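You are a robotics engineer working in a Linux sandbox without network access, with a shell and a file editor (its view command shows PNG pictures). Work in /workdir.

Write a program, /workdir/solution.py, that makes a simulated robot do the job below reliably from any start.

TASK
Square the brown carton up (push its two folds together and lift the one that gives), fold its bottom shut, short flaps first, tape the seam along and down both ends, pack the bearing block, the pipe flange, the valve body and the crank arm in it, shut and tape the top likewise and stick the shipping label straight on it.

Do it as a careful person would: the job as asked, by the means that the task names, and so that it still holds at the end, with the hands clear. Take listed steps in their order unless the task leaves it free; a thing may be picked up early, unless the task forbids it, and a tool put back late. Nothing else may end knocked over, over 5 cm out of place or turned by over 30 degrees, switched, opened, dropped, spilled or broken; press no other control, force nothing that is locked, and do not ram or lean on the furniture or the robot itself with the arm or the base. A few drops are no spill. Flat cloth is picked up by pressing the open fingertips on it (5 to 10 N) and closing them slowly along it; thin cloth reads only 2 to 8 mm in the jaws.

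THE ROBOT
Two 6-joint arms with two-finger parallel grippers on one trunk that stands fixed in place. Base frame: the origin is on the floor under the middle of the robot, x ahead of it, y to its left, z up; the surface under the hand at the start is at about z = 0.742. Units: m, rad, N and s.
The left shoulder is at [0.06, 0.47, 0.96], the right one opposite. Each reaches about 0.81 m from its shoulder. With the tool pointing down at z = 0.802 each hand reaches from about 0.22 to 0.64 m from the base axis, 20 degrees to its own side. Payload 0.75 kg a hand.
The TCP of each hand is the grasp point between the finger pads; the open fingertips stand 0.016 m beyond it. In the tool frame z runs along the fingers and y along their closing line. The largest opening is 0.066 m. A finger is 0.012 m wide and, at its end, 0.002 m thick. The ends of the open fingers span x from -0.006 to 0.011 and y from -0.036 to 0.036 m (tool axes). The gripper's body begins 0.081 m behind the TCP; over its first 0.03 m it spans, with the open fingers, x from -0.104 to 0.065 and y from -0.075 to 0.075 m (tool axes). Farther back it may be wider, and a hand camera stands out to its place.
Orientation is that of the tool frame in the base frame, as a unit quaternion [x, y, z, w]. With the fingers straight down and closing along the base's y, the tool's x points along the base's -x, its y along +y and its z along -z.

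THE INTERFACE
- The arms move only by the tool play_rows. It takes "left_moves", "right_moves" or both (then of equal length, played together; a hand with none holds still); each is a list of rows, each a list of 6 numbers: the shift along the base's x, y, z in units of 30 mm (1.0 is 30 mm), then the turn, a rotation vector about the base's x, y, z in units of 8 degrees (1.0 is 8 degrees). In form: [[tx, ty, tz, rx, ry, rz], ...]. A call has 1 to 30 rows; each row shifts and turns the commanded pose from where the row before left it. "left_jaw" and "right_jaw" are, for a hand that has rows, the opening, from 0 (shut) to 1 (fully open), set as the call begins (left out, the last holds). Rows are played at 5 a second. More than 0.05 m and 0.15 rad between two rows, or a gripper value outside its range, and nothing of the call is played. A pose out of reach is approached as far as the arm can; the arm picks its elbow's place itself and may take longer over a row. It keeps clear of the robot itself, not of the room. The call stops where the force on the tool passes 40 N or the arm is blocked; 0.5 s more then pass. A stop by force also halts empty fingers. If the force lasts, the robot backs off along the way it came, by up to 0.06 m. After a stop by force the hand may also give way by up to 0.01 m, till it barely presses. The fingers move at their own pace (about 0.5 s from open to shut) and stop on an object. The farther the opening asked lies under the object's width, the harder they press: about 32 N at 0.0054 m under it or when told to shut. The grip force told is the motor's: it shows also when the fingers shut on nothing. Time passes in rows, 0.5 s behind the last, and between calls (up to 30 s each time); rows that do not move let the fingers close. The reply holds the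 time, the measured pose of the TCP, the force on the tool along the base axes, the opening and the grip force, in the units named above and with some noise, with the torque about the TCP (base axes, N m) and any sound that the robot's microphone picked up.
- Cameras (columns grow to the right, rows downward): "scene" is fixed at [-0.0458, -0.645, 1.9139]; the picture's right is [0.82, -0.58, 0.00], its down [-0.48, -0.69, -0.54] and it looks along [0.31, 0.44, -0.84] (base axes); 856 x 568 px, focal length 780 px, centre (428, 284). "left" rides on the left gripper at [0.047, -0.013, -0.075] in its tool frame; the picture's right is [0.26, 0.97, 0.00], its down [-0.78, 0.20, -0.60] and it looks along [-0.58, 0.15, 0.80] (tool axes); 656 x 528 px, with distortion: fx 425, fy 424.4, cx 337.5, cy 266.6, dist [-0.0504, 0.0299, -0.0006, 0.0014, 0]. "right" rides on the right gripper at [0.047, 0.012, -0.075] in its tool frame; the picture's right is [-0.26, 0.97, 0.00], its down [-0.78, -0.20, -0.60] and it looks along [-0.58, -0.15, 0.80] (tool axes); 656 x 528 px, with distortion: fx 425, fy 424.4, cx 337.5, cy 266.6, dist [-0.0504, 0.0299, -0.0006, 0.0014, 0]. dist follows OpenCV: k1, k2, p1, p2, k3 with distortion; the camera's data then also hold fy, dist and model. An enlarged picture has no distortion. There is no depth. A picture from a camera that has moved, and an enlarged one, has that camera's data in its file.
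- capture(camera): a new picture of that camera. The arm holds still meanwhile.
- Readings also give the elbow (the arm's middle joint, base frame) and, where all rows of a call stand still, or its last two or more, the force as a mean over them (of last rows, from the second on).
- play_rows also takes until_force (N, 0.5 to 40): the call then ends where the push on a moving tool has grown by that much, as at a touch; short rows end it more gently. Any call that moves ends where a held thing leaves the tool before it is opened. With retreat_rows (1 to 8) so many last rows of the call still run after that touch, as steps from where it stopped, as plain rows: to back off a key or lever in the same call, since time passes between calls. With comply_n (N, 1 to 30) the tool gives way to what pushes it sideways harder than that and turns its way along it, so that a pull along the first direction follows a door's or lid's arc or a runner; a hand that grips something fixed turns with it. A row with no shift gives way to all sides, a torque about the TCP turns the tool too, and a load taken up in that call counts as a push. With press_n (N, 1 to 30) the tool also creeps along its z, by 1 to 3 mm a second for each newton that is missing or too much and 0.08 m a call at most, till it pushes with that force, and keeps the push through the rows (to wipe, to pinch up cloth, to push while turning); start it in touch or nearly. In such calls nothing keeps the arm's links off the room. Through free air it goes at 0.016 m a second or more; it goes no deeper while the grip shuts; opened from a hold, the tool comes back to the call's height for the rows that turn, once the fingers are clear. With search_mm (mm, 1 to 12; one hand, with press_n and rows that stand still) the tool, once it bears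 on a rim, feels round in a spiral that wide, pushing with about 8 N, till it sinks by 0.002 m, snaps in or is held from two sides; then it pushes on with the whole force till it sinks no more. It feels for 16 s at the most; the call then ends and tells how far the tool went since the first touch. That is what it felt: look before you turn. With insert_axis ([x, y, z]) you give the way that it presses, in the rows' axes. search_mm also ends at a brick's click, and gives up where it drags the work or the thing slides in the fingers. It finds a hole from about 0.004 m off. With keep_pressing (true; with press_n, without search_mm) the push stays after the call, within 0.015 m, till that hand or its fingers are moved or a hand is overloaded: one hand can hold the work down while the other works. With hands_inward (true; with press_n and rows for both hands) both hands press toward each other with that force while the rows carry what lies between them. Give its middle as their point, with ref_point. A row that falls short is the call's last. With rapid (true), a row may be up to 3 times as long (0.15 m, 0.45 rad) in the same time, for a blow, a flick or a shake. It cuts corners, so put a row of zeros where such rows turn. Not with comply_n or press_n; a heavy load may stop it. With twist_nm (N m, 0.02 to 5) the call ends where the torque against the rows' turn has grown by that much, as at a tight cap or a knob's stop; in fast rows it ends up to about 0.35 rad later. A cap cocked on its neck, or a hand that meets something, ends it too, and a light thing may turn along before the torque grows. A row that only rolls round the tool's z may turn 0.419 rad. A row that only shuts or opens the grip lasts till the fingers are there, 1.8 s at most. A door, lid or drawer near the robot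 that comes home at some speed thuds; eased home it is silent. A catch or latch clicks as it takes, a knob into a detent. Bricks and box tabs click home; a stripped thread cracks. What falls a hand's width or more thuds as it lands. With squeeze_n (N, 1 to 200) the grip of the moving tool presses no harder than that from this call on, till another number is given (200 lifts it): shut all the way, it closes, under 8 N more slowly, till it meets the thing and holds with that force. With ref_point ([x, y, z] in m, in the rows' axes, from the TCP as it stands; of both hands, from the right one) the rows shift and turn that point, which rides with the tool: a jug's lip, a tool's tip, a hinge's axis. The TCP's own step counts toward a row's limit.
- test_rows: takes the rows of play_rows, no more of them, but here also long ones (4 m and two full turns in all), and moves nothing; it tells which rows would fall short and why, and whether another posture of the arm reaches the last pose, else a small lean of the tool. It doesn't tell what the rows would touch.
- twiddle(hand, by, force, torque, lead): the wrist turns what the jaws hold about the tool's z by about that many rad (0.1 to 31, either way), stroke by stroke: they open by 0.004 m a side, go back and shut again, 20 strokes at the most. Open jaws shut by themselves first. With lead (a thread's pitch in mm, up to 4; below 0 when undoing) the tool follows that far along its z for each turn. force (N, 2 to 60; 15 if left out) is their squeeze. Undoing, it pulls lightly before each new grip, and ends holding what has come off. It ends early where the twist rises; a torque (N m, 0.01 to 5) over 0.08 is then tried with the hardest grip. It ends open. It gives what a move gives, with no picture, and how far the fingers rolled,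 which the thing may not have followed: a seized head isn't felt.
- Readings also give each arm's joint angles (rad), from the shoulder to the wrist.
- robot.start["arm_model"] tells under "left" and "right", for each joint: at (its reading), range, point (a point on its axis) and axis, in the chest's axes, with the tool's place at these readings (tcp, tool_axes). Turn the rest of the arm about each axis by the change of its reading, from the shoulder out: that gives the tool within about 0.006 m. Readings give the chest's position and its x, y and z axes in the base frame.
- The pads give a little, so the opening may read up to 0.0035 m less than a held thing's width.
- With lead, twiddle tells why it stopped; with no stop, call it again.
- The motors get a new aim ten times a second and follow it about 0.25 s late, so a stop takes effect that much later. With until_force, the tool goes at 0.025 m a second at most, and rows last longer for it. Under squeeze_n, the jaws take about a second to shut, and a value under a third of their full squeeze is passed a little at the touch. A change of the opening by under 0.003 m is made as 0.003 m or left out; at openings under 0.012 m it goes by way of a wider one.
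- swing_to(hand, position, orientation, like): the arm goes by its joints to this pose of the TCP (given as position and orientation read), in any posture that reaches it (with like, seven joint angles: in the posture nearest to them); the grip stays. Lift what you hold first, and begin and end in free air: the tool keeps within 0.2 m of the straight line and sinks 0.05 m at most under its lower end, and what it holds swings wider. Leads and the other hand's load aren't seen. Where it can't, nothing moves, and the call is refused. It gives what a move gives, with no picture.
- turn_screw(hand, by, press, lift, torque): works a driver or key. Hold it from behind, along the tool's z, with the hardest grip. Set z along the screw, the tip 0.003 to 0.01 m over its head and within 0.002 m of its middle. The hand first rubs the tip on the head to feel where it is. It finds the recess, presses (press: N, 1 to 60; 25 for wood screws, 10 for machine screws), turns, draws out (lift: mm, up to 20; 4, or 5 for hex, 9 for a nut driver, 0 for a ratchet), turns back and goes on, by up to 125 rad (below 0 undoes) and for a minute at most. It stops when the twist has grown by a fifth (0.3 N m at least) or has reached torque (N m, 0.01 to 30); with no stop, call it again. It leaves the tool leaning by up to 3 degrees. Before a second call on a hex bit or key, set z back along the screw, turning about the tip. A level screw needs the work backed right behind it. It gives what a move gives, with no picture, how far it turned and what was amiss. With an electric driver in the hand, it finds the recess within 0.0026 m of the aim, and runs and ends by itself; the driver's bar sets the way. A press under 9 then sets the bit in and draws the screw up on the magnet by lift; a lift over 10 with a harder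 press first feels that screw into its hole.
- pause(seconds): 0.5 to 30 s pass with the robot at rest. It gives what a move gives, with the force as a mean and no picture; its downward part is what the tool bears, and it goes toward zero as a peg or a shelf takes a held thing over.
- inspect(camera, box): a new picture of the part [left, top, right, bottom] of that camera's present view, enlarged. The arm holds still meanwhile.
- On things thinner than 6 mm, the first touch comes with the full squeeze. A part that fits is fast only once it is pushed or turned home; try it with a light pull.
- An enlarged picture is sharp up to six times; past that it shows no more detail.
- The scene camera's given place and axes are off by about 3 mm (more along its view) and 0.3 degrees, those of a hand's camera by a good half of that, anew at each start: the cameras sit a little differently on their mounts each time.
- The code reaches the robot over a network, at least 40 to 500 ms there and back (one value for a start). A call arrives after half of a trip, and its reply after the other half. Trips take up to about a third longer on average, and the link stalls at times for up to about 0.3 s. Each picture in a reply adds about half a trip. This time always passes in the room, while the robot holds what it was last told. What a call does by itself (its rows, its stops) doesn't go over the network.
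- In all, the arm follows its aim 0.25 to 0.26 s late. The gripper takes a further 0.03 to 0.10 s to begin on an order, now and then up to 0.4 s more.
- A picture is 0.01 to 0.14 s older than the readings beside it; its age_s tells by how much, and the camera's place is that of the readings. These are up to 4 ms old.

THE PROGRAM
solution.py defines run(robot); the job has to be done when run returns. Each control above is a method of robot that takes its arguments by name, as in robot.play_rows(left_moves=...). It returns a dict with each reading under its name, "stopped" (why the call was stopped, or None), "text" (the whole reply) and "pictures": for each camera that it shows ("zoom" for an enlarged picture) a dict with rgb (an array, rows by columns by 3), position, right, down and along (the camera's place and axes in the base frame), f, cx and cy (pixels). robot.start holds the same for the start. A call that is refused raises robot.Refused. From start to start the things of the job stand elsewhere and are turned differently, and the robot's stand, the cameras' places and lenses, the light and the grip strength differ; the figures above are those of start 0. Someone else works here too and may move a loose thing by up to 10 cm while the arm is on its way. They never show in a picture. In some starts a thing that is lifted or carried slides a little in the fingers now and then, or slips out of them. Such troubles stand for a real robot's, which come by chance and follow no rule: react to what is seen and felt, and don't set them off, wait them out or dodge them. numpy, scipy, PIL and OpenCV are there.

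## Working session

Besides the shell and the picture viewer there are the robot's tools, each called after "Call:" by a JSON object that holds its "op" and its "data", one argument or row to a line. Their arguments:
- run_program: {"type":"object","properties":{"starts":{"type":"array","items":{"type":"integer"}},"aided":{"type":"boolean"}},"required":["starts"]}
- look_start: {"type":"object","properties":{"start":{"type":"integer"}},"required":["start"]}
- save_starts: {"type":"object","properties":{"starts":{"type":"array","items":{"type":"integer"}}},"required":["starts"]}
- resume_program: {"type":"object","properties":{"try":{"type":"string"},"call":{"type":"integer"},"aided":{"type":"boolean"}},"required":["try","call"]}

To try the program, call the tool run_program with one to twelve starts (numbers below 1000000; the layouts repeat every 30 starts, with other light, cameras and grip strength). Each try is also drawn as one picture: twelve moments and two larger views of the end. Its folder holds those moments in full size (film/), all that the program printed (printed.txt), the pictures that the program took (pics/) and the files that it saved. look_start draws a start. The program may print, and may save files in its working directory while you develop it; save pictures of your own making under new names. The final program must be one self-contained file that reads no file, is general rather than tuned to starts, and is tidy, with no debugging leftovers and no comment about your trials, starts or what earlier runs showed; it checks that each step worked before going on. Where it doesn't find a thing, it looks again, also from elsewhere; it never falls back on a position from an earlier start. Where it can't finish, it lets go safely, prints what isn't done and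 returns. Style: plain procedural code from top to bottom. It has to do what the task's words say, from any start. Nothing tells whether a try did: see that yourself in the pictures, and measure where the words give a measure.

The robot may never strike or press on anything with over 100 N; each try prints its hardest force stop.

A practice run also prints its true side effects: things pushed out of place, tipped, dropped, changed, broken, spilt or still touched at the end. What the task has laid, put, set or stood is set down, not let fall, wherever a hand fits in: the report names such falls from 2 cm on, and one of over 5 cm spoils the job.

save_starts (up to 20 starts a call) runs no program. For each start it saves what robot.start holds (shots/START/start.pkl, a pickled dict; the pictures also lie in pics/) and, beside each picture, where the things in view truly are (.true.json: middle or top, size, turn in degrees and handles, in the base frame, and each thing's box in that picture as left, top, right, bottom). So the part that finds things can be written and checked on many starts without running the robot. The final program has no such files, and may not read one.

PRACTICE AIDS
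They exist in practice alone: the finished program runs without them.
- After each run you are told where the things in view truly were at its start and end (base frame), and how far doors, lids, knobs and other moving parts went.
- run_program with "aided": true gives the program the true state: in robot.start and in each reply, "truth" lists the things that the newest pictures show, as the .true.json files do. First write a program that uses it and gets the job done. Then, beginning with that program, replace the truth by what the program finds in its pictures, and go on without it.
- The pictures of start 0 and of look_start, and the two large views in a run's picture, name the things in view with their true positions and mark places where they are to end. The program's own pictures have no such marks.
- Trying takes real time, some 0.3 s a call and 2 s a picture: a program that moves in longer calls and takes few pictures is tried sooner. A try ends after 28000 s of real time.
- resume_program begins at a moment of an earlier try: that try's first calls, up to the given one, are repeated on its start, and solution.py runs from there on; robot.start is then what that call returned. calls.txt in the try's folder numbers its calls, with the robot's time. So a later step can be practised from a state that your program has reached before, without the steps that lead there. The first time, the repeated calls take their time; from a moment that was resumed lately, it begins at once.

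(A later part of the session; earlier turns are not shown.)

```bash
cd /workdir; cat src/things.py src/flaps.py
```

```text
from carton import *

# ---------------------------------------------------------------- the other things on the bench


def chain(points, z, shut=True):
    """Lines through points given in mm, at a height."""
    p = np.column_stack([points, np.full(len(points), z)]) / 1000
    return np.stack([p, np.roll(p, -1, 0)], 1)[:len(p) - (not shut)]


def arc(x, y, radius, first=0, last=360):
    angles = np.linspace(first, last, max(3, int(abs(last - first) * min(radius, 15) / 200)) + 1) * DEG
    return np.column_stack([x + radius * np.cos(angles), y + radius * np.sin(angles)])


def ring(x, y, radius, z):
    return chain(arc(x, y, radius), z, False)


def hole(x, y, radius, z):
    return chain(arc(x, y, radius, 360, 0), z, False)


def mirrored(quarter):
    half = np.vstack([quarter, quarter[::-1] * vec(-1, 1)])
    return np.vstack([half, -half])


def shape(hand, lines, blocks, colour="pale"):
    return {"hand": hand, "colour": colour, "lines": np.vstack(lines), "solids": np.array([block(b[::2], b[1::2]) for b in blocks]) / 1000}


# Each thing's frame lies on the bench under its middle. Its lines are those of its upper faces; its blocks enclose it.
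SHAPES = {
    "bearing block": shape("left", [chain([(20.5, 11.5), (37, 11.5), (37, 20.5), (-37, 20.5), (-37, 11.5), (-20.5, 11.5), *arc(0, -2, 18.5, 185, 355)], 27),
                                    hole(0, -2, 10, 27)], [(-42, 42, 11, 21, 0, 28), (-20, 20, -21, 11, 0, 27)]),
    "valve body": shape("left", [chain(mirrored(vec((24, 14), (20, 18))), 34), hole(0, 0, 9, 34)], [(-24, 24, -18, 18, 0, 34), (-36, 36, -12, 12, 5, 29)]),
    "pipe flange": shape("right", [chain(mirrored(vec((38, 8), (12, 22))), 8), hole(28, 0, 4.5, 8), hole(-28, 0, 4.5, 8), hole(0, 0, 10, 32)],
                         [(-38, 38, -12, 12, 0, 8), (-22, 22, -21, 21, 0, 8), (-13, 13, -13, 13, 8, 32)]),
    "crank arm": shape("right", [chain(arc(-30.5, 0, 14.5, 40, 320), 24, False), hole(-30.5, 0, 7, 24), hole(35, 0, 4, 16),
                                 chain([(-17, -8.5), (26, -5.5), *arc(35, 0, 10, -135, 135), (26, 5.5), (-17, 8.5)], 16, False)],
                       [(-44, -17, -14, 14, 0, 24), (-17, 45, -10, 10, 0, 17)]),
    "tape gun": shape("right", [ring(35.5, 9.2, 37, 54), chain([(-30, -7), (-153, -7), (-153, -29), (-30, -29)], 43, False)],
                      [(-154, -20, -29, -7, 0, 46), (-20, 90, -45, 63, 0, 58), (90, 154, -62, 0, 0, 54)], "red"),
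    "label": shape("left", [chain(mirrored(vec((57, 38))), 75)], [(-33, 86, -60, 60, 0, 75), (-57, -33, -38, 38, 72, 76)]),
}
PARTS = ("bearing block", "valve body", "pipe flange", "crank arm")


def thing_frame(x, y, yaw, z=TABLE_Z):
    return pose((x, y, z), rz(yaw))


def search_thing(view, name, z, xs, ys):
    """The place and turn at which a thing's lines best match the edges in a view, and how well."""
    lines, cell = SHAPES[name]["lines"], xs[1] - xs[0]
    counts = np.maximum(np.round(np.linalg.norm(lines[:, 1] - lines[:, 0], axis=1) / cell), 1).astype(int)
    points = np.vstack([a + (np.arange(n)[:, None] + 0.5) / n * (b - a) for (a, b), n in zip(lines, counts)])
    inward = np.repeat([unit(np.cross(EZ, b - a)) for a, b in lines], counts, 0)
    image, slopes = cv2.GaussianBlur(colour(view, SHAPES[name]["colour"]), (0, 0), 1.2), {}
    for level in np.unique(points[:, 2].round(4)):
        laid, seen = ground_map(view, image, z + level, xs, ys)
        slope = np.array(np.gradient(laid)) * cv2.erode(seen.astype(np.uint8), np.ones((3, 3), np.uint8))
        slopes[level] = (slope / np.hypot(np.hypot(*slope), 0.08)).astype(np.float32)
    half, best = int(np.abs(points[:, :2]).max() * 1.45 / cell) + 1, (-1.0, None)
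    for yaw in np.arange(-np.pi, np.pi, 2.2 / half * 1.45):
        cells, ways, total = np.round(points @ rz(yaw).T / cell).astype(int) + half, inward @ rz(yaw).T, 0.0
        for level, slope in slopes.items():
            own = points[:, 2].round(4) == level
            for k in (0, 1):
                kernel = np.zeros((2 * half + 1,) * 2, np.float32)
                np.add.at(kernel, (cells[own, 0], cells[own, 1]), ways[own, k] / len(points))
                total = total + cv2.filter2D(slope[k], -1, kernel, borderType=cv2.BORDER_CONSTANT)
        i, j = np.unravel_index(np.argmax(total), total.shape)
        if total[i, j] > best[0]:
            best = (total[i, j], vec(xs[i], ys[j], yaw))
    return best[1], best[0]


def fit_thing(S, views, name, place, z=TABLE_Z):
    """A thing's frame fitted from a first guess, and the share of its lines that agrees."""
    def model(x):
        return [(SHAPES[name]["colour"], at(thing_frame(*x, z), SHAPES[name]["lines"]))]

    x, _, counts = fit_outlines(S, model, place, (0.01, 0.01, 0.2), views, (9, 6, 4, 3), 4)
    show_fit(views, model(x))
    return thing_frame(*x, z), counts[:, 1].sum() / max(counts[:, 0].sum(), 25)


def overhead(hand, target, distance, swing=0.0):
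    """A pose from which the hand's camera looks down on the target, as steeply as the arm's reach allows."""
    bearing = bearing_of(target - shoulder(hand))
    poses = (viewing_pose(hand, target, distance, leaning(tilt * DEG, bearing, bearing + swing + np.pi / 2)) for tilt in range(-15, 40, 5))
    return best_of(poses, lambda T: ease(hand, [T])[0] / 0.4)[0]


def spot(S, view, name, middle, span, z=TABLE_Z):
    """The frame of a thing that this view shows within a span of the middle, or None."""
    xs, ys = (np.arange(c - span, c + span, 0.002) for c in middle[:2])
    place, score = search_thing(view, name, z, xs, ys)
    frame, share = fit_thing(S, [view], name, place, z) if score > 0.5 else (None, 0.0)
    note("spot", name, place, score, share)
    if score + share < 1.35:
        return None
    return frame @ pose(R=rz(np.pi)) if name == "label" and frame[0, 0] < 0 else frame


def remember(S, name, frame):
    S["things"][name], S["solids"][name] = frame, at(frame, SHAPES[name]["solids"])


def scan(S, names):
    """Look over the bench from one place after another till all these things are seen; returns those that weren't."""
    names = list(names)
    for x, y, swing in ((0.42, 0.37, 0), (0.30, 0.28, 25), (0.32, 0.50, 0), (0.52, 0.28, -25), (0.52, 0.52, 0), (0.42, 0.40, 70), (0.36, 0.16, 0)):
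        targets = {hand: vec(x, y * SIDE[hand], TABLE_Z) for hand in HANDS if any(SHAPES[name]["hand"] == hand for name in names)}
        if not targets:
            break
        travel(S, **{hand: overhead(hand, target, 0.42, SIDE[hand] * swing * DEG) for hand, target in targets.items()}, floor=1.0,
               jaws={hand: JAW for hand in targets})
        rest(S)
        views = {hand: look(S, hand) for hand in targets}
        for name in list(names):
            frame = spot(S, views[SHAPES[name]["hand"]], name, targets[SHAPES[name]["hand"]], 0.26)
            if frame is not None:
                remember(S, name, frame)
                names.remove(name)
    return names


def other_hand(hand):
    return HANDS[1 - HANDS.index(hand)]


def find_thing(S, name, distance):
    """Look at a thing from close by; where it isn't at its place, search the bench for it."""
    hand = SHAPES[name]["hand"]
    for _ in range(3):
        if name in S["things"]:
            middle = S["things"][name][:3, 3] + 0.02 * EZ
            travel(S, **{hand: overhead(hand, middle, distance)}, floor=0.97, jaws={hand: JAW})
            rest(S)
            frame = spot(S, look(S, hand), name, middle, 0.14)
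            if frame is not None:
                remember(S, name, frame)
                if np.linalg.norm(frame[:2, 3] - middle[:2]) < 0.04:
                    return frame
                continue
        if scan(S, [name]):
            break
    raise Trouble("the %s can't be found" % name)
from things import *

# ---------------------------------------------------------------- folding the upper flaps of the standing carton

LONG_FLAP = {"left": "back", "right": "front"}
CREASE_MOMENT = {"left": 0.20, "right": 0.20, "front": 0.29, "back": 0.29}
SPRING_BACK = 57 * DEG
HOLD_OPENING, HOLD_PLACE, HOLD_FORCE = 0.036, -0.064, 14.0


def crease(box, wall, angle=0.0):
    """Frame on an upper flap's crease: x along it, -y out to the flap's tip, z out of its inner face."""
    return front_frame(box) @ flap_frame(wall_frames(box["fold"]), wall, -1, angle)


def flap_angle(box, wall):
    return box["flaps"].get((wall, -1), 0.0) / DEG


def with_flaps(box, degrees, *walls):
    return box | {"flaps": box["flaps"] | {(wall, -1): degrees * DEG for wall in walls}}


def solids_without(box, *walls):
    keep = [3 * k + n for k, wall in enumerate(WALLS) for n in range(3) if n != 1 or wall not in walls]
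    return box_solids(box)[keep]


def room_for(T, others, opening=0.0):
    return clearance(at(T, hand_solids(opening)), others)


def over_carton(box, ahead, aside, twist):
    """Tool axes with the fingers down and the wrist leant to the carton's far end and to its left; untwisted, the jaws close across it."""
    return rz(box["place"][2] - np.pi / 2) @ rot((-aside, ahead, 0)) @ rz(twist) @ axes(-EZ, EY)


def bending_step(box, wall, R, face, degrees, out, along=0.0, off=0.0, opening=0.0):
    """The pose at which the fingers just touch a flap's outer (-1) or inner (1) face, and the push that holds it at that angle.

    Open jaws straddle the flap and bear on it with their hind finger."""
    frame = crease(box, wall, degrees * DEG)
    hind = face * np.sign(R[:, 1] @ crease(box, wall)[:3, 2])
    T = tip_pose(at(frame, (along, -out, 0)) - hind * opening / 2 * R[:, 1], R)
    ends = at(inv(frame) @ T, hand_solids(opening)[[int(hind < 0)] if opening else [0, 1]])
    points = (ends[:, ::2, None] + np.linspace(0, 1, 25)[:, None] * (ends[:, 1::2] - ends[:, ::2])[:, :, None]).reshape(-1, 3)
    touch = min(points[points[:, 1] > -FLAP], key=lambda p: face * p[2])
    bent = np.clip(-face * (degrees - flap_angle(box, wall)) * DEG / SPRING_BACK, 0, 1)
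    away = (BOARD / 2 - face * touch[2]) * frame[:3, 2] + off * crease(box, wall, max(degrees, 0) * DEG)[:3, 2]
    return shifted(T, face * away), face * frame[:3, 2] * CREASE_MOMENT[wall] * bent / touch[1]


def remembering(make):
    """The same function of an array, keeping its last result."""
    last = {}

    def made(x):
        if last.get("x") is not x:
            last.update(x=x, result=make(x))
        return last["result"]
    return made


def come_to_flaps(S, steps, jaws, up):
    """Both hands come down from above to their first steps."""
    above = {hand: eased(hand, shifted(steps[hand][0][0], up * EZ)) for hand in HANDS}
    travel(S, **above, floor=at(above["right"], TIP)[2], jaws=jaws)
    settle(S, *HANDS, within=0.005, tries=1)
    peek(S, "above")
    move(S, *(steps[hand][0][0] for hand in HANDS), step=0.02)
    settle(S, *HANDS)
    peek(S, "start")


def short_flap_steps(box, x, marks):
    """Both hands' steps for their leans and twists, first and last, and their place on the flaps."""
    steps = {}
    for hand, (first, last) in zip(HANDS, x[:12].reshape(2, 2, 3)):
        steps[hand] = [bending_step(box, hand, over_carton(box, *(first + np.clip((a - 60) / 80, 0, 1) * (last - first))), -1, a, x[13], SIDE[hand] * x[12], off)
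                       for a, off in marks]
    return steps


def plan_short_flaps(box):
    others, angles = solids_without(box, "left", "right"), (0, 50, 80, 110, 140)
    poses = remembering(lambda x: {hand: [T for T, _ in steps] for hand, steps in short_flap_steps(box, x, [(a, 0.0) for a in angles]).items()})

    def gripping(x):
        normals = np.abs([crease(box, hand, angles[k] * DEG)[:3, 2] @ poses(x)[hand][k][:3, :3] for hand in HANDS for k in (2, 4)])
        return [(x[13] - 0.03) / 0.004, (0.05 - x[13]) / 0.004, (0.6 - normals[:, 0].max()) / 0.1, (0.85 - normals[:, 1].max()) / 0.08,
                (0.6 - np.abs(np.diff(x[:12].reshape(2, 2, 3), axis=1)).max()) / 0.1]

    starts = [np.append(vec(*turns) * DEG, (along, 0.035)) for *turns, along in (
        (-25, 9, 288, 0, 13, 265, 3, 3, 274, -2, 14, 273, 0.034), (-28, 5, 92, -1, -7, 92, -8, -10, 91, 0, -8, 86, -0.011),
        (-25, 1, 248, 0, -3, 271, 8, -17, 67, -1, -9, 88, 0.022), (-23, 0, 274, 1, 3, 269, 4, -19, 289, 0, -6, 269, 0.037))]
    x, score = climb(starts, [0.06, 0.06, 0.12] * 4 + [0.006, 0.002], gripping, lambda x: [ease(hand, poses(x)[hand])[0] / 0.5 for hand in HANDS],
                     lambda x: [room_for(T, others) / 0.008 for hand in HANDS for T in poses(x)[hand][2:]],
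                     lambda x: [room_for(A, at(B, hand_solids(0.0))) / 0.015 for A, B in zip(poses(x)["left"][1:], poses(x)["right"][1:])])
    note("short plan", score, x[:12] / DEG, x[12:])
    return x


def fold_short_flaps(S, box):
    """The hands fold a short flap each, against one another, and bend it far in, since it springs back."""
    x, first = plan_short_flaps(box), min(flap_angle(box, hand) for hand in HANDS)
    steps = short_flap_steps(box, x, [(first, 0.018), (first, 0.003)] + [(a, 0.0) for a in range(140, int(first) + 5, -11)[::-1]] + [(140, 0.0)] * 2)
    come_to_flaps(S, steps, {hand: 0.0 for hand in HANDS}, 0.085)
    bear_along(S, {hand: steps[hand][1:7] for hand in HANDS})
    peek(S, "a")
    bear_along(S, {hand: steps[hand][7:10] for hand in HANDS})
    peek(S, "b")
    bear_along(S, {hand: steps[hand][10:] for hand in HANDS})
    peek(S, "bent")
    rest(S, 10)
    note("reached", [at(inv(crease(box, hand)), tip(S, hand)) for hand in HANDS])
    steps = short_flap_steps(with_flaps(box, 85, *HANDS), x, [(125, 0.0), (108, 0.0), (90, 0.002), (75, 0.01)])
    bear_along(S, steps, most=0.0)
    move(S, *(shifted(S["aim"][hand], 0.10 * EZ) for hand in HANDS), step=0.02)
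    peek(S, "free")


def long_flap_steps(box, x, marks):
    """The left jaws straddle their flap, so that they end with a finger on each; the right flap goes down ahead of them."""
    return {"left": [bending_step(box, "back", over_carton(box, x[0], 0, x[1]), -1, a, FLAP - HOLD_OPENING / 2 - min(a, 0) / 5000, -HOLD_PLACE, off, HOLD_OPENING)
                     for a, _, off in marks],
            "right": [bending_step(box, "front", over_carton(box, *x[2:5]), -1, a, x[5] - min(a, 0) / 3000, HOLD_PLACE + x[6], off * (1.3 - min(a, 0) / 30))
                      for _, a, off in marks]}


def plan_long_flaps(box):
    marks = [(flap_angle(box, "back"), flap_angle(box, "front"), 0.01), (40, 40, 0.0), (60, 90, 0.0), (90, 90, 0.0)]
    poses = remembering(lambda x: {hand: [T for T, _ in steps] for hand, steps in long_flap_steps(box, x, marks).items()})
    starts = [np.append(vec(-45, left, 10, -40, right) * DEG, (0.04, 0.004)) for left in (0, 180) for right in range(0, 360, 45)]
    x, score = climb(starts, (0, 0, 0.08, 0.08, 0.15, 0.002, 0.003),
                     lambda x: [(x[5] - 0.034) / 0.006, (0.014 - abs(x[6])) / 0.007, (0.62 - abs(poses(x)["right"][-1][2, 0])) / 0.1, (0.95 - np.hypot(*x[2:4])) / 0.1],
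                     lambda x: [ease(hand, poses(x)[hand])[0] / 0.5 for hand in HANDS],
                     lambda x: [room_for(A, at(B, hand_solids(0.0)), HOLD_OPENING) / 0.012 for A, B in zip(poses(x)["left"][1:], poses(x)["right"][1:])])
    note("long plan", score, x[:5] / DEG, x[5:])
    return x


def fold_long_flaps(S, box):
    """The hands fold a long flap each, against one another; the left one stays and holds both."""
    first = vec(*(flap_angle(box, LONG_FLAP[hand]) for hand in HANDS))
    marks = [(*first, 0.011), (*first, 0.001)] + [(*angles, 0.0) for angles in np.linspace(first, (38, 42), int(4 - first.min() / 14))[1:]]
    steps = long_flap_steps(box, plan_long_flaps(box), marks + [(*angles, 0.0) for angles in ((38, 57), (38, 74), (40, 90), (55, 91), (72, 91), (90, 91))])
    come_to_flaps(S, steps, {"left": HOLD_OPENING, "right": 0.0}, 0.08)
    bear_along(S, {hand: steps[hand][1:-6] for hand in HANDS}, most=4.0)
    peek(S, "40")
    bear_along(S, {hand: steps[hand][-6:-3] for hand in HANDS}, most=4.0)
    peek(S, "40-90")
    bear_along(S, {hand: steps[hand][-3:] for hand in HANDS}, most=4.0)
    peek(S, "90")
    S["push"] = {"left": -HOLD_FORCE * EZ, "right": np.zeros(3)}
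    move(S, [S["aim"]["left"]] * 3, S["aim"]["right"])
    go(S, "right", shifted(S["aim"]["right"], 0.06 * EZ - 0.04 * S["aim"]["right"][:3, 2]), step=0.015)
    peek(S, "held")


def splaying_steps(box, x, shares):
    steps = {}
    for hand, turn in zip(HANDS, x.reshape(2, 3)):
        first = flap_angle(box, LONG_FLAP[hand])
        steps[hand] = [bending_step(box, LONG_FLAP[hand], over_carton(box, *turn), 1, first - share * (80 + first), 0.054, off=off) for share, off in shares]
    return steps


def splay_long_flaps(S, box):
    """Bend the long flaps outward, to make room for the hand."""
    poses = remembering(lambda x: {hand: [T for T, _ in steps] for hand, steps in splaying_steps(box, x, [(0, 0.01), (1, 0.0)]).items()})
    starts = [vec(0, 10, left, 0, -10, right) * DEG for left in (90, -90) for right in (90, -90)]
    x, score = climb(starts, [0.06, 0.06, 0.12] * 2, lambda x: [ease(hand, poses(x)[hand])[0] / 0.5 for hand in HANDS],
                     lambda x: [room_for(poses(x)[hand][0], solids_without(box, "front", "back")) / 0.01 for hand in HANDS],
                     lambda x: room_for(poses(x)["left"][0], at(poses(x)["right"][0], hand_solids(0.0))) / 0.02)
    note("splay plan", score, x / DEG)
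    steps = splaying_steps(box, x, [(0, 0.01)] + [(share, 0.0) for share in np.linspace(0, 1, 7)] + [(1, 0.0)])
    come_to_flaps(S, steps, {hand: 0.0 for hand in HANDS}, 0.055)
    bear_along(S, {hand: steps[hand][1:] for hand in HANDS}, most=3.0)
    peek(S, "splayed")
    S["push"] = {hand: np.zeros(3) for hand in HANDS}
    move(S, *([steps[hand][5][0], steps[hand][3][0], shifted(steps[hand][1][0], 0.06 * EZ)] for hand in HANDS), step=0.015)
    peek(S, "free")
```

```bash
cd /workdir; cat src/parts.py src/gun.py
```

```text
from flaps import *

# ---------------------------------------------------------------- packing

FLOOR_Z = MAT_Z + 2 * BOARD
# For each part: where the fingertips take it, its width there, whether it is round there, and its quarter of the floor.
HOLDS = {"bearing block": (vec(0, 0, 0.011), 0.041, False, vec(-1, -1)), "pipe flange": (vec(0, 0, 0.014), 0.029, True, vec(1, 1)),
         "valve body": (vec(0, 0, 0.015), 0.036, False, vec(-1, 1)), "crank arm": (vec(-0.0305, 0, 0.008), 0.029, True, vec(1, -1))}


def floor_frame(box):
    """Frame on the carton's floor: x along it, away from the robot, and z up."""
    return pose((*box["place"][:2], FLOOR_Z), rz(box["place"][2] - np.pi / 2))


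def packing_poses(name, box, x):
    """The tool in the part's frame and the part in the carton, for a twist and pitch of the grip and a place, turn and tilt."""
    twist, pitch, u, v, turn, *tilt = x
    grip = tip_pose(HOLDS[name][0], rz(twist) @ ry(pitch) @ axes(-EZ, EY))
    placed = pose((u, v, 0), rot((*tilt, 0)) @ rz(turn))
    return grip, floor_frame(box) @ shifted(placed, -EZ * at(placed, SHAPES[name]["solids"])[..., 2].min())


def plan_packing(S, name, box):
    hand, (_, size, round_, quarter), solids = SHAPES[name]["hand"], HOLDS[name], SHAPES[name]["solids"]
    lying_at, carton = S["things"][name], box_solids(box)
    inside = np.concatenate([carton[np.ptp(carton[..., 2], axis=1) > 0.02]] + [S["solids"][other] for other in S["packed"]])
    beside = np.concatenate([obstacles(S, name), carton])

    def in_quarter(x):
        corners = at(inv(floor_frame(box)) @ packing_poses(name, box, x)[1], solids).reshape(-1, 3)[:, :2] * quarter
        return np.concatenate([(corners.min(0) + 0.003) / 0.006, (vec(LENGTH, WIDTH) / 2 - corners.max(0)) / 0.008,
                               [(26 * DEG - abs(x[1])) / 0.1, (16 * DEG - np.hypot(*x[5:])) / 0.07]])

    def within_reach(x):
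        grip, placed = packing_poses(name, box, x)
        return [ease(hand, [lying_at @ grip])[0] / 0.5, ease(hand, [placed @ grip, shifted(placed @ grip, 0.11 * EZ)])[0] / 0.45]

    def room(x):
        grip, placed = packing_poses(name, box, x)
        return [room_for(placed @ grip, inside, size + 0.008) / 0.007, clearance(at(placed, solids), inside) / 0.007,
                room_for(lying_at @ grip, beside, size + 0.02) / 0.006]

    starts = [vec(twist, 0, *(quarter * (0.046, 0.031)), turn, 0.15 * quarter[1], 0) for turn in (0, np.pi)
              for twist in np.arange(0, 360, 30 if round_ else 180) * DEG]
    x, score = climb(starts, (0.15 * round_, 0.08, 0.004, 0.003, 0.08, 0.05, 0.05), in_quarter, within_reach, room)
    note("pack plan", name, score, x[:2] / DEG, x[2:4], x[4:] / DEG, in_quarter(x), within_reach(x), room(x))
    return packing_poses(name, box, x) + (score,)


def holds(S, hand, size):
    return -0.007 < width(S, hand) - size < 0.004


def take_part(S, name, grip):
    """Close the jaws on a part and lift it. Returns whether it is held."""
    hand, size, T = SHAPES[name]["hand"], HOLDS[name][1], S["things"][name] @ grip
    travel(S, **{hand: shifted(T, 0.06 * EZ)}, floor=0.84, jaws={hand: size + 0.02})
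    go(S, hand, shifted(T, 0.035 * EZ), step=0.015)
    settle(S, hand)
    go(S, hand, T, step=0.012)
    settle(S, hand, tries=2)
    note("at part", lag(S, hand) * 1000, set_jaw(S, hand, 0.0, 5))
    S["load"][hand] = (TIP, 1.5)
    go(S, hand, shifted(T, 0.05 * EZ), step=0.012)
    note("lifted", lag(S, hand) * 1000, width(S, hand))
    return holds(S, hand, size)


def put_part(S, name, T):
    """Lower the held part into the carton till it stands, and let go."""
    hand, size = SHAPES[name]["hand"], HOLDS[name][1]
    above = eased(hand, shifted(T, 0.205 * EZ))
    if travel(S, **{hand: above}, floor=0.97):
        return
    settle(S, hand, within=0.004, tries=1)
    for height, step in ((0.11, 0.025), (0.045, 0.02), (0.010, 0.012)):
        if go(S, hand, shifted(T, height * EZ), step=step):
            break
        note("lower", height, lag(S, hand) * 1000)
        settle(S, hand, tries=2)
    else:
        feel(S, hand, -EZ, 0.02, step=0.003, behind=0.003)
    note("set down", (tool(S, hand)[:3, 3] - T[:3, 3]) * 1000, lag(S, hand) * 1000, width(S, hand))
    peek(S, "down")
    S["load"][hand] = (TIP, 0.0)
    set_jaw(S, hand, size + 0.008)
    go(S, hand, shifted(T, 0.03 * EZ), step=0.01)
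    go(S, hand, [shifted(T, 0.11 * EZ), above])


def seen_in_carton(S, name):
    hand, middle = SHAPES[name]["hand"], floor_frame(S["box"])[:3, 3]
    target = at(floor_frame(S["box"]), (*HOLDS[name][3] * (0.046, 0.031), 0.02))
    travel(S, **{hand: overhead(hand, target, 0.33)}, floor=0.96, jaws={hand: JAW})
    rest(S)
    return spot(S, look(S, hand), name, middle, 0.12, FLOOR_Z)


def pack(S, name):
    hand = SHAPES[name]["hand"]
    for _ in range(4):
        travel(S, **{other_hand(hand): parked(other_hand(hand))}, floor=0.98)
        find_thing(S, name, 0.24)
        grip, placed, _ = plan_packing(S, name, S["box"])
        if not take_part(S, name, grip):
            set_jaw(S, hand, JAW)
            continue
        put_part(S, name, placed @ grip)
        frame = seen_in_carton(S, name)
        if frame is not None:
            note("packed", name, (frame[:3, 3] - placed[:3, 3]) * 1000)
            remember(S, name, frame)
            S["packed"].append(name)
            return
    raise Trouble("the %s isn't packed" % name)
from parts import *

# ---------------------------------------------------------------- the tape gun

# The gun's frame lies in the middle of its outline: x from the handle to the roller, z out of the hub.
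ROLLER, GUN_NOSE, GUN_PINCH, GUN_MIDDLE = vec(0.1415, -0.050, 0.0), vec(0.150, -0.045, -0.029), vec(-0.046, -0.018, -0.018), vec(0.025, -0.005, -0.003)
GUN_WEIGHT, ROLLER_RADIUS, HANDLE_WIDTH, DROOP = 3.0, 0.012, 0.023, 39 * DEG
GUN_HANDLE = np.array([block(vec(-0.1535, -0.029, -0.016) + cut, vec(-0.024, -0.007, 0.016) - cut)
                       for cut in (0.004 * (1 - unit(way)) for way in BOX_CORNERS[1:7])])
GUN_ROLL = np.array([at(pose((0.0355, 0.0092, 0), rz(k * 15 * DEG)), block((-0.054, -0.0071, -0.024), (0.054, 0.0071, 0.024))) for k in range(12)])


def gun_grip(droop):
    """The tool in the gun's frame, once the gun has swung down about the fingertips by this much."""
    return tip_pose(GUN_PINCH, ry(-droop) @ axes(-EZ, -EY))


def droop_of(grip):
    return np.arctan2(grip[0, 2], -grip[2, 2])


def lying_gun(S):
    return shifted(S["things"]["tape gun"], -GUN_NOSE[2] * EZ)


def within_wrist(G, about, more=0.0):
    """The lying gun, turned about one of its points as far as the wrist's roll needs, and more."""
    roll = arm_solutions("right", G @ gun_grip(0))[0][5]
    return G @ turned(np.eye(4), EZ * np.sign(roll) * (max(0.0, abs(roll) - 161 * DEG) + more), about)


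def raised_gun(G, pitch):
    """The gun with its handle raised and its nose on the bench, drawn back to where the arm reaches it well."""
    gun = turned(np.eye(4), EY * pitch, GUN_NOSE)
    return G @ shifted(gun, EX * (GUN_PINCH - at(gun, GUN_PINCH) - max(0.0, G[0, 3] - 0.47) * pitch ** 2 / 1.2))


def fit_grip(S, guess):
    """The tool in the gun's frame as the hand's camera shows it, or None where the gun isn't in the jaws."""
    if not holds(S, "right", HANDLE_WIDTH):
        return None
    view, T = look(S, "right"), tool(S, "right")
    view["hidden"][:] = 0

    def grip(x):
        return turned(shifted(guess, x[:3]), x[3:], at(guess, TIP) + x[:3])

    def model(x):
        return [("red", at(T @ inv(grip(x)), solids)) for solids in (GUN_HANDLE, GUN_ROLL)]

    fits = [fit_outlines(S, model, vec(0, 0, 0, 0, swing, 0), (0.01, 0.001, 0.005, 0.02, 0.15, 0.06), [view], (40, 28, 18, 12, 8, 5)) for swing in (0, -0.15, 0.15)]
    x, _, counts = max(fits, key=lambda fit: fit[2][0, 1])
    note("grip", x[:3] * 1000, x[3:] / DEG, droop_of(grip(x)) / DEG, [(round(f[0][4] / DEG, 1), *f[2][0].tolist()) for f in fits])
    show_fit([view], model(x))
    return grip(x) if counts[0, 1] > 60 else guess


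def carry_gun(S, grip):
    S["grip"], S["point"]["right"], S["load"]["right"] = grip, at(inv(grip), ROLLER), (at(inv(grip), GUN_MIDDLE), GUN_WEIGHT)


def let_go_of_gun(S):
    S["grip"], S["point"]["right"], S["load"]["right"], S["push"]["right"] = None, TIP, (TIP, 0.0), np.zeros(3)
    set_jaw(S, "right", 0.05, squeeze_n=200)
    go(S, "right", eased("right", shifted(S["aim"]["right"], 0.10 * EZ)), step=0.02)


def take_gun(S):
    """Pinch the handle lightly and raise it, so that the gun swings in the jaws; then grip hard and lift it by standing it on its nose."""
    for _ in range(4):
        find_thing(S, "tape gun", 0.34)
        G = lying_gun(S)
        T = within_wrist(G, GUN_PINCH) @ gun_grip(0)
        travel(S, right=shifted(T, 0.07 * EZ), jaws={"right": 0.055}, floor=0.85)
        go(S, "right", shifted(T, 0.035 * EZ), step=0.015)
        settle(S, "right")
        if not go(S, "right", T, step=0.012):
            settle(S, "right", tries=2)
            set_jaw(S, "right", 0.0, 7, squeeze_n=20)
        if holds(S, "right", HANDLE_WIDTH):
            poses = [raised_gun(within_wrist(G, GUN_PINCH, s * 12 * DEG), s * 62 * DEG) @ gun_grip(min(s * 62 * DEG, DROOP))
                     for s in np.linspace(0, 1, 10)[1:]]
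            note("raise", ease("right", poses)[0])
            S["load"]["right"] = (TIP, 0.7 * GUN_WEIGHT)
            go(S, "right", poses[:5], step=0.012)
            peek(S, "swung")
            set_jaw(S, "right", 0.0, 2, squeeze_n=200)
            go(S, "right", poses[5:], step=0.015)
            peek(S, "stood")
            carry_gun(S, gun_grip(DROOP))
            if not go(S, "right", shifted(poses[-1], 0.05 * EZ), step=0.015) and holds(S, "right", HANDLE_WIDTH):
                return
        let_go_of_gun(S)
    raise Trouble("the tape gun doesn't stay in the hand")


def lay_gun_down(S):
    """The nose comes down first; then the handle, which swings back in the jaws."""
    G, S["push"]["right"] = within_wrist(lying_gun(S), GUN_PINCH), np.zeros(3)
    travel(S, right=eased("right", shifted(raised_gun(G, 62 * DEG) @ S["grip"], 0.09 * EZ)), floor=1.05)
    rest(S)
    grip = check_grip(S)
    poses = [raised_gun(G, s * 55 * DEG) @ turned(grip, EY * droop_of(grip) * max(0.0, 1 - s / 0.7), at(grip, TIP)) for s in np.linspace(1, 0, 8)]
    note("lay", ease("right", poses)[0])
    go(S, "right", shifted(poses[0], 0.03 * EZ), step=0.02)
    settle(S, "right", within=0.004)
    peek(S, "nose")
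    go(S, "right", poses[0], step=0.01)
    S["load"]["right"] = (TIP, 0.5 * GUN_WEIGHT)
    go(S, "right", poses[1:-1], step=0.012)
    S["load"]["right"] = (TIP, 0.0)
    go(S, "right", [poses[-1]] * 3, step=0.008)
    note("laid", lag(S, "right") * 1000)
    peek(S, "laid")
    let_go_of_gun(S)


# ---------------------------------------------------------------- taping

END, NEAR_LEAN = LENGTH / 2 + BOARD, -66
FAR_CANT, TOP_CANT, NEAR_CANT = 5 * EX, -3.5 * EZ, -8 * EX


def seam_frame(box):
    """Frame on the middle of the shut carton's top, with x along the seam towards the robot."""
    return pose((*box["place"][:2], middle_frame(box)[2, 3] + HALF_LONG + BOARD / 2), rz(box["place"][2] + np.pi / 2))


def heard(S, sound):
    return any(sound in line for line in S["reply"]["text"].split("\n") if line.startswith("heard"))


def roller_at(S, run):
    """Where the roller is by the joints: along the seam, beside it and over the top."""
    return at(inv(run["frame"]), at(tool(S, "right"), S["point"]["right"]))


def taping_pose(S, run, place, lean):
    """The tool with the roller at a place in the seam's frame and the handle trailing by the lean; the roller's free end bears first."""
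    R = rot(np.cross(EY, run["cant"]) * DEG) @ np.column_stack([-EZ, -EX, EY]) @ rz(-lean * DEG)
    return run["frame"] @ pose(place - R @ ROLLER, R) @ S["grip"]


def check_grip(S):
    grip = fit_grip(S, S["grip"])
    if grip is None:
        raise Trouble("the tape gun has slipped out of the hand")
    carry_gun(S, grip)
    return grip


def roll_to(S, run, place, lean, push):
    """Aim the roller at a place with a push, both in the seam's frame; a side push keeps it on the seam. Returns how far it stays behind."""
    S["push"]["right"] = run["frame"][:3, :3] @ (push + run["aside"] * EY)
    if go(S, "right", taping_pose(S, run, place, lean), step=0.007, turn=0.05):
        raise Trouble("the tape gun is blocked")
    behind = place - roller_at(S, run)
    if heard(S, "rip"):
        run["rips"].append(np.clip(place[0], -END, END) - np.sign(place[0]) * min(place[2], 0.0))
    run["aside"] = np.clip(run["aside"] + 100 * behind[1], -0.6, 0.6) * (lean > -20)
    note("r %d %d L%d P %.1f %.1f %.1f lag %.0f %.0f %.0f" % (*place[::2] * 1000, lean, push[0], run["aside"], push[2], *behind * 1000), *[l[7:22] for l in S["reply"]["text"].split("\n") if l.startswith("heard")])
    return behind


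def roll_on(S, run, normal, press, until, leans, face=None):
    """Roll on over a face till the given place, pulling as the tape needs. The push eases as the roller passes the face's place, if that is given."""
    ahead, place = np.cross(normal, EY), roller_at(S, run) * vec(1, 0, 1)
    if face is not None:
        place = place + (face - place @ normal) * normal
    count = max(1, int(np.ceil((until - place @ ahead) / 0.013)))
    step = (until - place @ ahead) / count * ahead
    for lean in np.linspace(*leans, count + 1)[1:]:
        behind = roll_to(S, run, place + step, lean, press * normal + run["drag"] * ahead)
        place = place + step - 0.6 * (face is None) * np.clip(behind @ normal, -0.008, 0.008) * normal
        run["drag"] = np.clip(run["drag"] + (90 if ahead[0] else 180) * behind @ ahead, -2.0 * abs(ahead[2]), 7.0)


def round_far_edge(S, run):
    """The light push rolls the roller over the edge as it rises; then it bears on the top."""
    run["cant"] = FAR_CANT + TOP_CANT
    for height, push in ((0.001, (3.1, 0, 0)), (0.006, (2.8, 0, 0)), (0.011, (2.6, 0, 0)), (0.014, (2.4, 0, 0))):
        behind = roll_to(S, run, vec(-END - ROLLER_RADIUS, 0, height), -3, vec(*push) + run["drag"] * EZ)
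        run["drag"] = np.clip(run["drag"] + 250 * behind[2], -2.0, 5.0)
    run["cant"], run["drag"] = TOP_CANT, 0.4
    roll_to(S, run, vec(0.002 - END, 0, 0.011), -3, 0.5 * EX - 3.5 * EZ)


def round_near_edge(S, run):
    """Bring the handle down ahead, with the roller at the height of the top and barely bearing; then sink over the edge."""
    start, press = roller_at(S, run), 4.0
    for share in np.linspace(0, 1, 7)[1:]:
        run["cant"], run["aside"] = TOP_CANT + share ** 2 * NEAR_CANT, 0.0
        behind = roll_to(S, run, vec(start[0] + share * (END - 0.004 - start[0]), 0, start[2] - 0.002 * share), -14 + share * (NEAR_LEAN + 14), -press * EZ)
        press = np.clip(press - 0.4 - 300 * behind[2], 0.5, 4.5)
    for place, push in (((0.005, 0, 0.009), (0, 0, 0)), ((0.012, 0, 0.004), (0, 0, 0)), ((0.013, 0, -0.003), (-2.0, 0, 0.5))):
        behind = roll_to(S, run, vec(*place) + (END, 0, start[2] - ROLLER_RADIUS), NEAR_LEAN, vec(*push) - press * EZ)
        press = np.clip(press - 0.4 - 200 * behind[2], -1.0, 3.0)
    run["cant"], run["drag"] = NEAR_CANT, press


def hold_beside_seam(S, frame):
    """The left hand gets out of the gun's way and holds the carton down by its left flap."""
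    poses = [frame @ tip_pose(vec(-0.02, -0.056, 0), axes(vec(-np.sin(tilt) * np.sin(skew), np.sin(tilt) * np.cos(skew), -np.cos(tilt)), sense * EX))
             for tilt in (35 * DEG, 45 * DEG) for skew in (0, 20 * DEG) for sense in (1, -1)]
    T = best_of(poses, lambda T: ease("left", [T])[0] / 0.7)[0]
    start, S["push"]["left"] = S["aim"]["left"], np.zeros(3)
    go(S, "left", [shifted(start, frame[:3, :3] @ away) for away in ((0, 0, 0), (0.02, 0, 0.03), (0.03, -0.11, 0.03))], step=0.015)
    travel(S, left=shifted(T, frame[:3, :3] @ (0, -0.04, 0.03)), floor=frame[2, 3] + 0.03, jaws={"left": JAW})
    go(S, "left", shifted(T, 0.012 * EZ))
    settle(S, "left")
    S["push"]["left"] = -14 * EZ
    go(S, "left", T, step=0.003)


def lay_tape(S, box):
    """Up the far wall, along the seam and down the near wall, where tipping the gun cuts the tape. Returns whether the roll was heard to run all the way."""
    run, start = {"frame": seam_frame(box), "cant": FAR_CANT, "drag": 1.0, "aside": 0.0, "rips": []}, vec(-END - 0.035, 0, -0.054)
    travel(S, right=taping_pose(S, run, vec(start[0], 0.08, 0.035), 0), floor=run["frame"][2, 3] + 0.2)
    rest(S)
    check_grip(S)
    go(S, "right", [taping_pose(S, run, start * vec(1, 0, 0), 0), taping_pose(S, run, start, 0)], step=0.015)
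    settle(S, "right")
    peek(S, "beside")
    go(S, "right", taping_pose(S, run, start + 0.017 * EX, 0), step=0.005)
    for press in (1.5, 3.3):
        roll_to(S, run, start + 0.023 * EX, 0, press * EX)
    roll_on(S, run, EX, 3.3, -0.004, (0, -3), -END - ROLLER_RADIUS)
    round_far_edge(S, run)
    roll_on(S, run, -EZ, 5.0, 0.0, (-3, -3))
    peek(S, "middle")
    hold_beside_seam(S, run["frame"])
    check_grip(S)
    roll_on(S, run, -EZ, 5.0, END - 0.022, (-3, -14))
    round_near_edge(S, run)
    peek(S, "edge")
    roll_on(S, run, -EX, 3.0, 0.053, (NEAR_LEAN, NEAR_LEAN))
    peek(S, "near")
    place = roller_at(S, run) * vec(1, 0, 1)
    for lean in range(-56, -20, 5):
        roll_to(S, run, place, lean, -2.5 * EX - run["drag"] * EZ)
        if heard(S, "snap") and not heard(S, "rip"):
            break
    roll_to(S, run, place + 0.035 * EX, lean, np.zeros(3))
    S["push"]["left"] = np.zeros(3)
    move(S, [S["aim"]["left"], shifted(S["aim"]["left"], run["frame"][:3, :3] @ (0, -0.03, 0.04))],
         [S["aim"]["right"], taping_pose(S, run, vec(0.15, 0.03, 0.05), -30)], step=0.015)
    peek(S, "off")
    note("rips", np.round(np.array(run["rips"]) * 1000))
    return np.diff([-END - 0.066, *sorted(run["rips"]), END + 0.066]).max() < 0.043
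```

```bash
cd /workdir; cat src/label.py; cat solution.py
```

```text
from gun import *

# ---------------------------------------------------------------- the label

LABEL_SIZE, LABEL_TOP, LABEL_BITE, LABEL_PITCH = vec(0.114, 0.076), 0.075, 0.014, 20 * DEG
LABEL_FREE = LABEL_SIZE[0] - LABEL_BITE


def pinch_frame(flat, pitch=LABEL_PITCH):
    """Frame between the pads where they pinch a flat label's near end: x along the label, which slopes down there."""
    return flat @ pose((LABEL_BITE - LABEL_SIZE[0] / 2, 0, 0), ry(pitch))


def label_goal(box):
    """The label lies along the seam on the carton's left half."""
    return seam_frame(box) @ pose((0, -0.034, 0), rz(np.pi))


def hanging_label(bend):
    """The outline of the label in the frame of its pinch, as its own weight bends it."""
    angles = bend * (1 - np.linspace(0.9, 0.1, 5) ** 3)
    spine = np.vstack([-LABEL_BITE * EX, np.zeros(3), np.cumsum(np.column_stack([np.cos(angles), 0 * angles, -np.sin(angles)]), 0) * LABEL_FREE / 5])
    corners = np.vstack([spine - LABEL_SIZE[1] / 2 * EY, spine[::-1] + LABEL_SIZE[1] / 2 * EY])
    return np.stack([corners, np.roll(corners, -1, 0)], 1)


def take_label(S, goal):
    """Pinch the end that stands out from the feeder and peel the label off. Returns the tool in the frame of the pinch."""
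    flat = shifted(find_thing(S, "label", 0.28), LABEL_TOP * EZ)
    grips = [tip_pose(np.zeros(3), rz(yaw * DEG) @ axes(EX, roll * EZ)) for yaw in (0, 10, 20, -10, 30) for roll in (1, -1)]
    grip, score = best_of(grips, lambda grip: ease("left", [pinch_frame(flat) @ grip, pinch_frame(goal) @ grip])[0] / 0.6,
                          lambda grip: room_for(shifted(pinch_frame(flat) @ grip, -0.03 * flat[:3, 0]), np.concatenate([box_solids(S["box"]), ROBOT_TRUNK]), 0.03) / 0.015)
    note("label grip", score, grip[:3, 2], grip[:3, 1])
    T, back = pinch_frame(flat) @ grip, -flat[:3, 0]
    travel(S, left=shifted(T, 0.04 * back + 0.06 * EZ), floor=0.86, jaws={"left": 0.03})
    go(S, "left", shifted(T, 0.03 * back))
    settle(S, "left")
    go(S, "left", T, step=0.008)
    settle(S, "left", within=0.0012)
    peek(S, "open")
    set_jaw(S, "left", 0.0, 5)
    go(S, "left", [shifted(T, 0.01 * EZ + 0.003 * back), shifted(T, 0.04 * EZ + 0.005 * back)], step=0.006)
    go(S, "left", shifted(T, 0.14 * EZ + 0.01 * back), step=0.02)
    return grip


def fit_label(S, grip, goal):
    """Look at the hanging label with the other hand. Returns the tool in the frame of the pinch and the label's bend, or None."""
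    def model(x):
        return [("pale", at(tool(S, "left") @ inv(grip) @ pose(x[:3], rz(x[3])), hanging_label(x[4])))]

    target = at(tool(S, "left") @ inv(grip), 0.045 * EX)
    for swing in (0.0, 40 * DEG):
        travel(S, right=overhead("right", target, 0.28, swing), floor=goal[2, 3] + 0.16, jaws={"right": JAW})
        rest(S, 1.0)
        view = look(S, "right")
        fits = [fit_outlines(S, model, vec(0, 0, 0, yaw, 22 * DEG), (0.005, 0.005, 0.002, 0.15, 0.1), [view], (30, 20, 12, 8, 5, 4), 4) for yaw in (0, -0.25, 0.25)]
        x, _, counts = max(fits, key=lambda fit: fit[2][0, 1])
        note("label fit", x[:3] * 1000, x[3:] / DEG, counts)
        show_fit([view], model(x))
        if counts[0, 1] > max(0.5 * counts[0, 0], 30):
            return inv(pose((*x[:2], 0), rz(x[3]))) @ grip, x[4]
    return None


def lay_label(S, goal, grip, bend):
    """The hanging end tacks first; the hand draws back as it sinks, so that the label lies down without a fold."""
    ahead, _, up = ry(LABEL_PITCH) @ hanging_label(bend)[6, 0]
    poses = [shifted(pinch_frame(goal) @ grip, height * EZ + (LABEL_FREE - ahead) * min(1.0, height / -up) ** 2 * goal[:3, 0])
             for height in (0.015 - up, *np.linspace(-up, 0.010, 7))]
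    go(S, "left", poses[0], step=0.01)
    settle(S, "left", within=0.0012)
    go(S, "left", poses[1:], step=0.006)
    peek(S, "laid")


def let_go_of_label(S, goal):
    """The right fingertips hold the label down while the left ones draw out from under it."""
    poses = [goal @ tip_pose(np.zeros(3), leaning(tilt * DEG, towards * DEG, closing * DEG)) for tilt in (15, 25) for towards in (120, 150, 90) for closing in range(0, 360, 45)]
    T = best_of(poses, lambda T: ease("right", [T])[0] / 0.6, lambda T: room_for(T, at(S["aim"]["left"], hand_solids(0.02))) / 0.02)[0]
    travel(S, right=shifted(T, 0.05 * EZ), floor=goal[2, 3] + 0.05, jaws={"right": 0.0})
    go(S, "right", shifted(T, 0.01 * EZ))
    settle(S, "right")
    S["push"]["right"] = -6 * EZ
    go(S, "right", [T] * 3, step=0.003)
    set_jaw(S, "left", 0.008, 4)
    start = S["aim"]["left"]
    go(S, "left", shifted(start, -0.026 * goal[:3, 0]), step=0.004)
    S["push"]["right"] = np.zeros(3)
    move(S, [shifted(start, -0.04 * goal[:3, 0] + 0.02 * EZ), shifted(start, -0.05 * goal[:3, 0] + 0.12 * EZ)], shifted(T, 0.03 * EZ), step=0.015)
    travel(S, left=parked("left"), floor=0.95)


def press_label(S, goal):
    """Dab the label down all over with the two fingertips."""
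    def spots(R):
        return [goal @ tip_pose(along * EX, R) for along in np.linspace(-0.05, 0.05, 8)]

    turns = [ry(tilt * DEG) @ axes(-EZ, sense * EY) for tilt in (0, -12, 12, -24) for sense in (1, -1)]
    hand, R = best_of([(hand, R) for R in turns for hand in ("right", "left")], lambda way: ease(way[0], [shifted(T, 0.012 * EZ) for T in spots(way[1])[::7]])[0] / 0.5)[0]
    note("dab", hand, R[:, 2])
    travel(S, **{hand: shifted(spots(R)[0], 0.04 * EZ), other_hand(hand): parked(other_hand(hand))}, floor=goal[2, 3] + 0.04)
    for way, opening in ((1, 0.0), (-1, 0.028), (1, 0.056)):
        go(S, hand, shifted(spots(R)[::way][0], 0.012 * EZ), jaw=opening)
        settle(S, hand)
        for T in spots(R)[::way]:
            S["push"][hand] = np.zeros(3)
            go(S, hand, [shifted(S["aim"][hand], (T[2, 3] + 0.010 - S["aim"][hand][2, 3]) * EZ)] * 2 + [shifted(T, 0.010 * EZ), shifted(T, 0.004 * EZ)])
            S["push"][hand] = -7 * EZ
            go(S, hand, [T] * 2)
        S["push"][hand] = np.zeros(3)
        go(S, hand, shifted(T, 0.012 * EZ), step=0.004)
    go(S, hand, shifted(T, 0.06 * EZ), jaw=JAW)


def seen_label(S, goal):
    """How far the label on the carton lies from its goal: along, across and in turn; or None."""
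    travel(S, right=overhead("right", goal[:3, 3], 0.26), left=parked("left"), floor=goal[2, 3] + 0.06, jaws={"right": JAW})
    rest(S)
    frame = spot(S, look(S, "right"), "label", goal[:3, 3], 0.08, goal[2, 3] - LABEL_TOP)
    if frame is None:
        return None
    return vec(*(inv(goal) @ frame)[:2, 3], wrap(2 * bearing_of((inv(goal) @ frame)[:3, 0])) / 2)


def stick_label(S):
    for _ in range(3):
        grip = take_label(S, label_goal(S["box"]))
        goal = label_goal(find_carton(S, S["box"], hands=["right"]))
        travel(S, left=shifted(pinch_frame(goal) @ grip, 0.10 * EZ + 0.02 * goal[:3, 0]), floor=goal[2, 3] + 0.08)
        settle(S, "left")
        found = fit_label(S, grip, goal)
        if found is not None:
            break
    else:
        raise Trouble("the label doesn't stay in the hand")
    lay_label(S, goal, *found)
    let_go_of_label(S, goal)
    press_label(S, goal)
    off = seen_label(S, label_goal(find_carton(S, S["box"])))
    note("label off", off)
    if off is None or abs(off[2]) > 5 * DEG:
        raise Trouble("the label isn't straight on the carton")
import sys; sys.path[:0]=['/workdir/src','/workdir/tools']
from label import *
from dev import *
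import label
hook()
def run(robot):
    S=load(robot,'077_start8','seen')
    import dev; dev.angles=lambda *a:None
    def pk(S,tag):
        r=snap(S,tag,c=tip(S,'left')-.01*EZ,r=.1);L(tag,[(t['centre'],t['yaw'],t['tilt'],t['foot_top_z']) for t in r['truth'] if 'ship' in t['name'] or t['name']=='brown carton'],lag(S,'left')[:3]*1000)
    label.peek=pk
    stick_label(S)
    L(label_goal(S['box'])[:3,3],S['reply']['t'])
```

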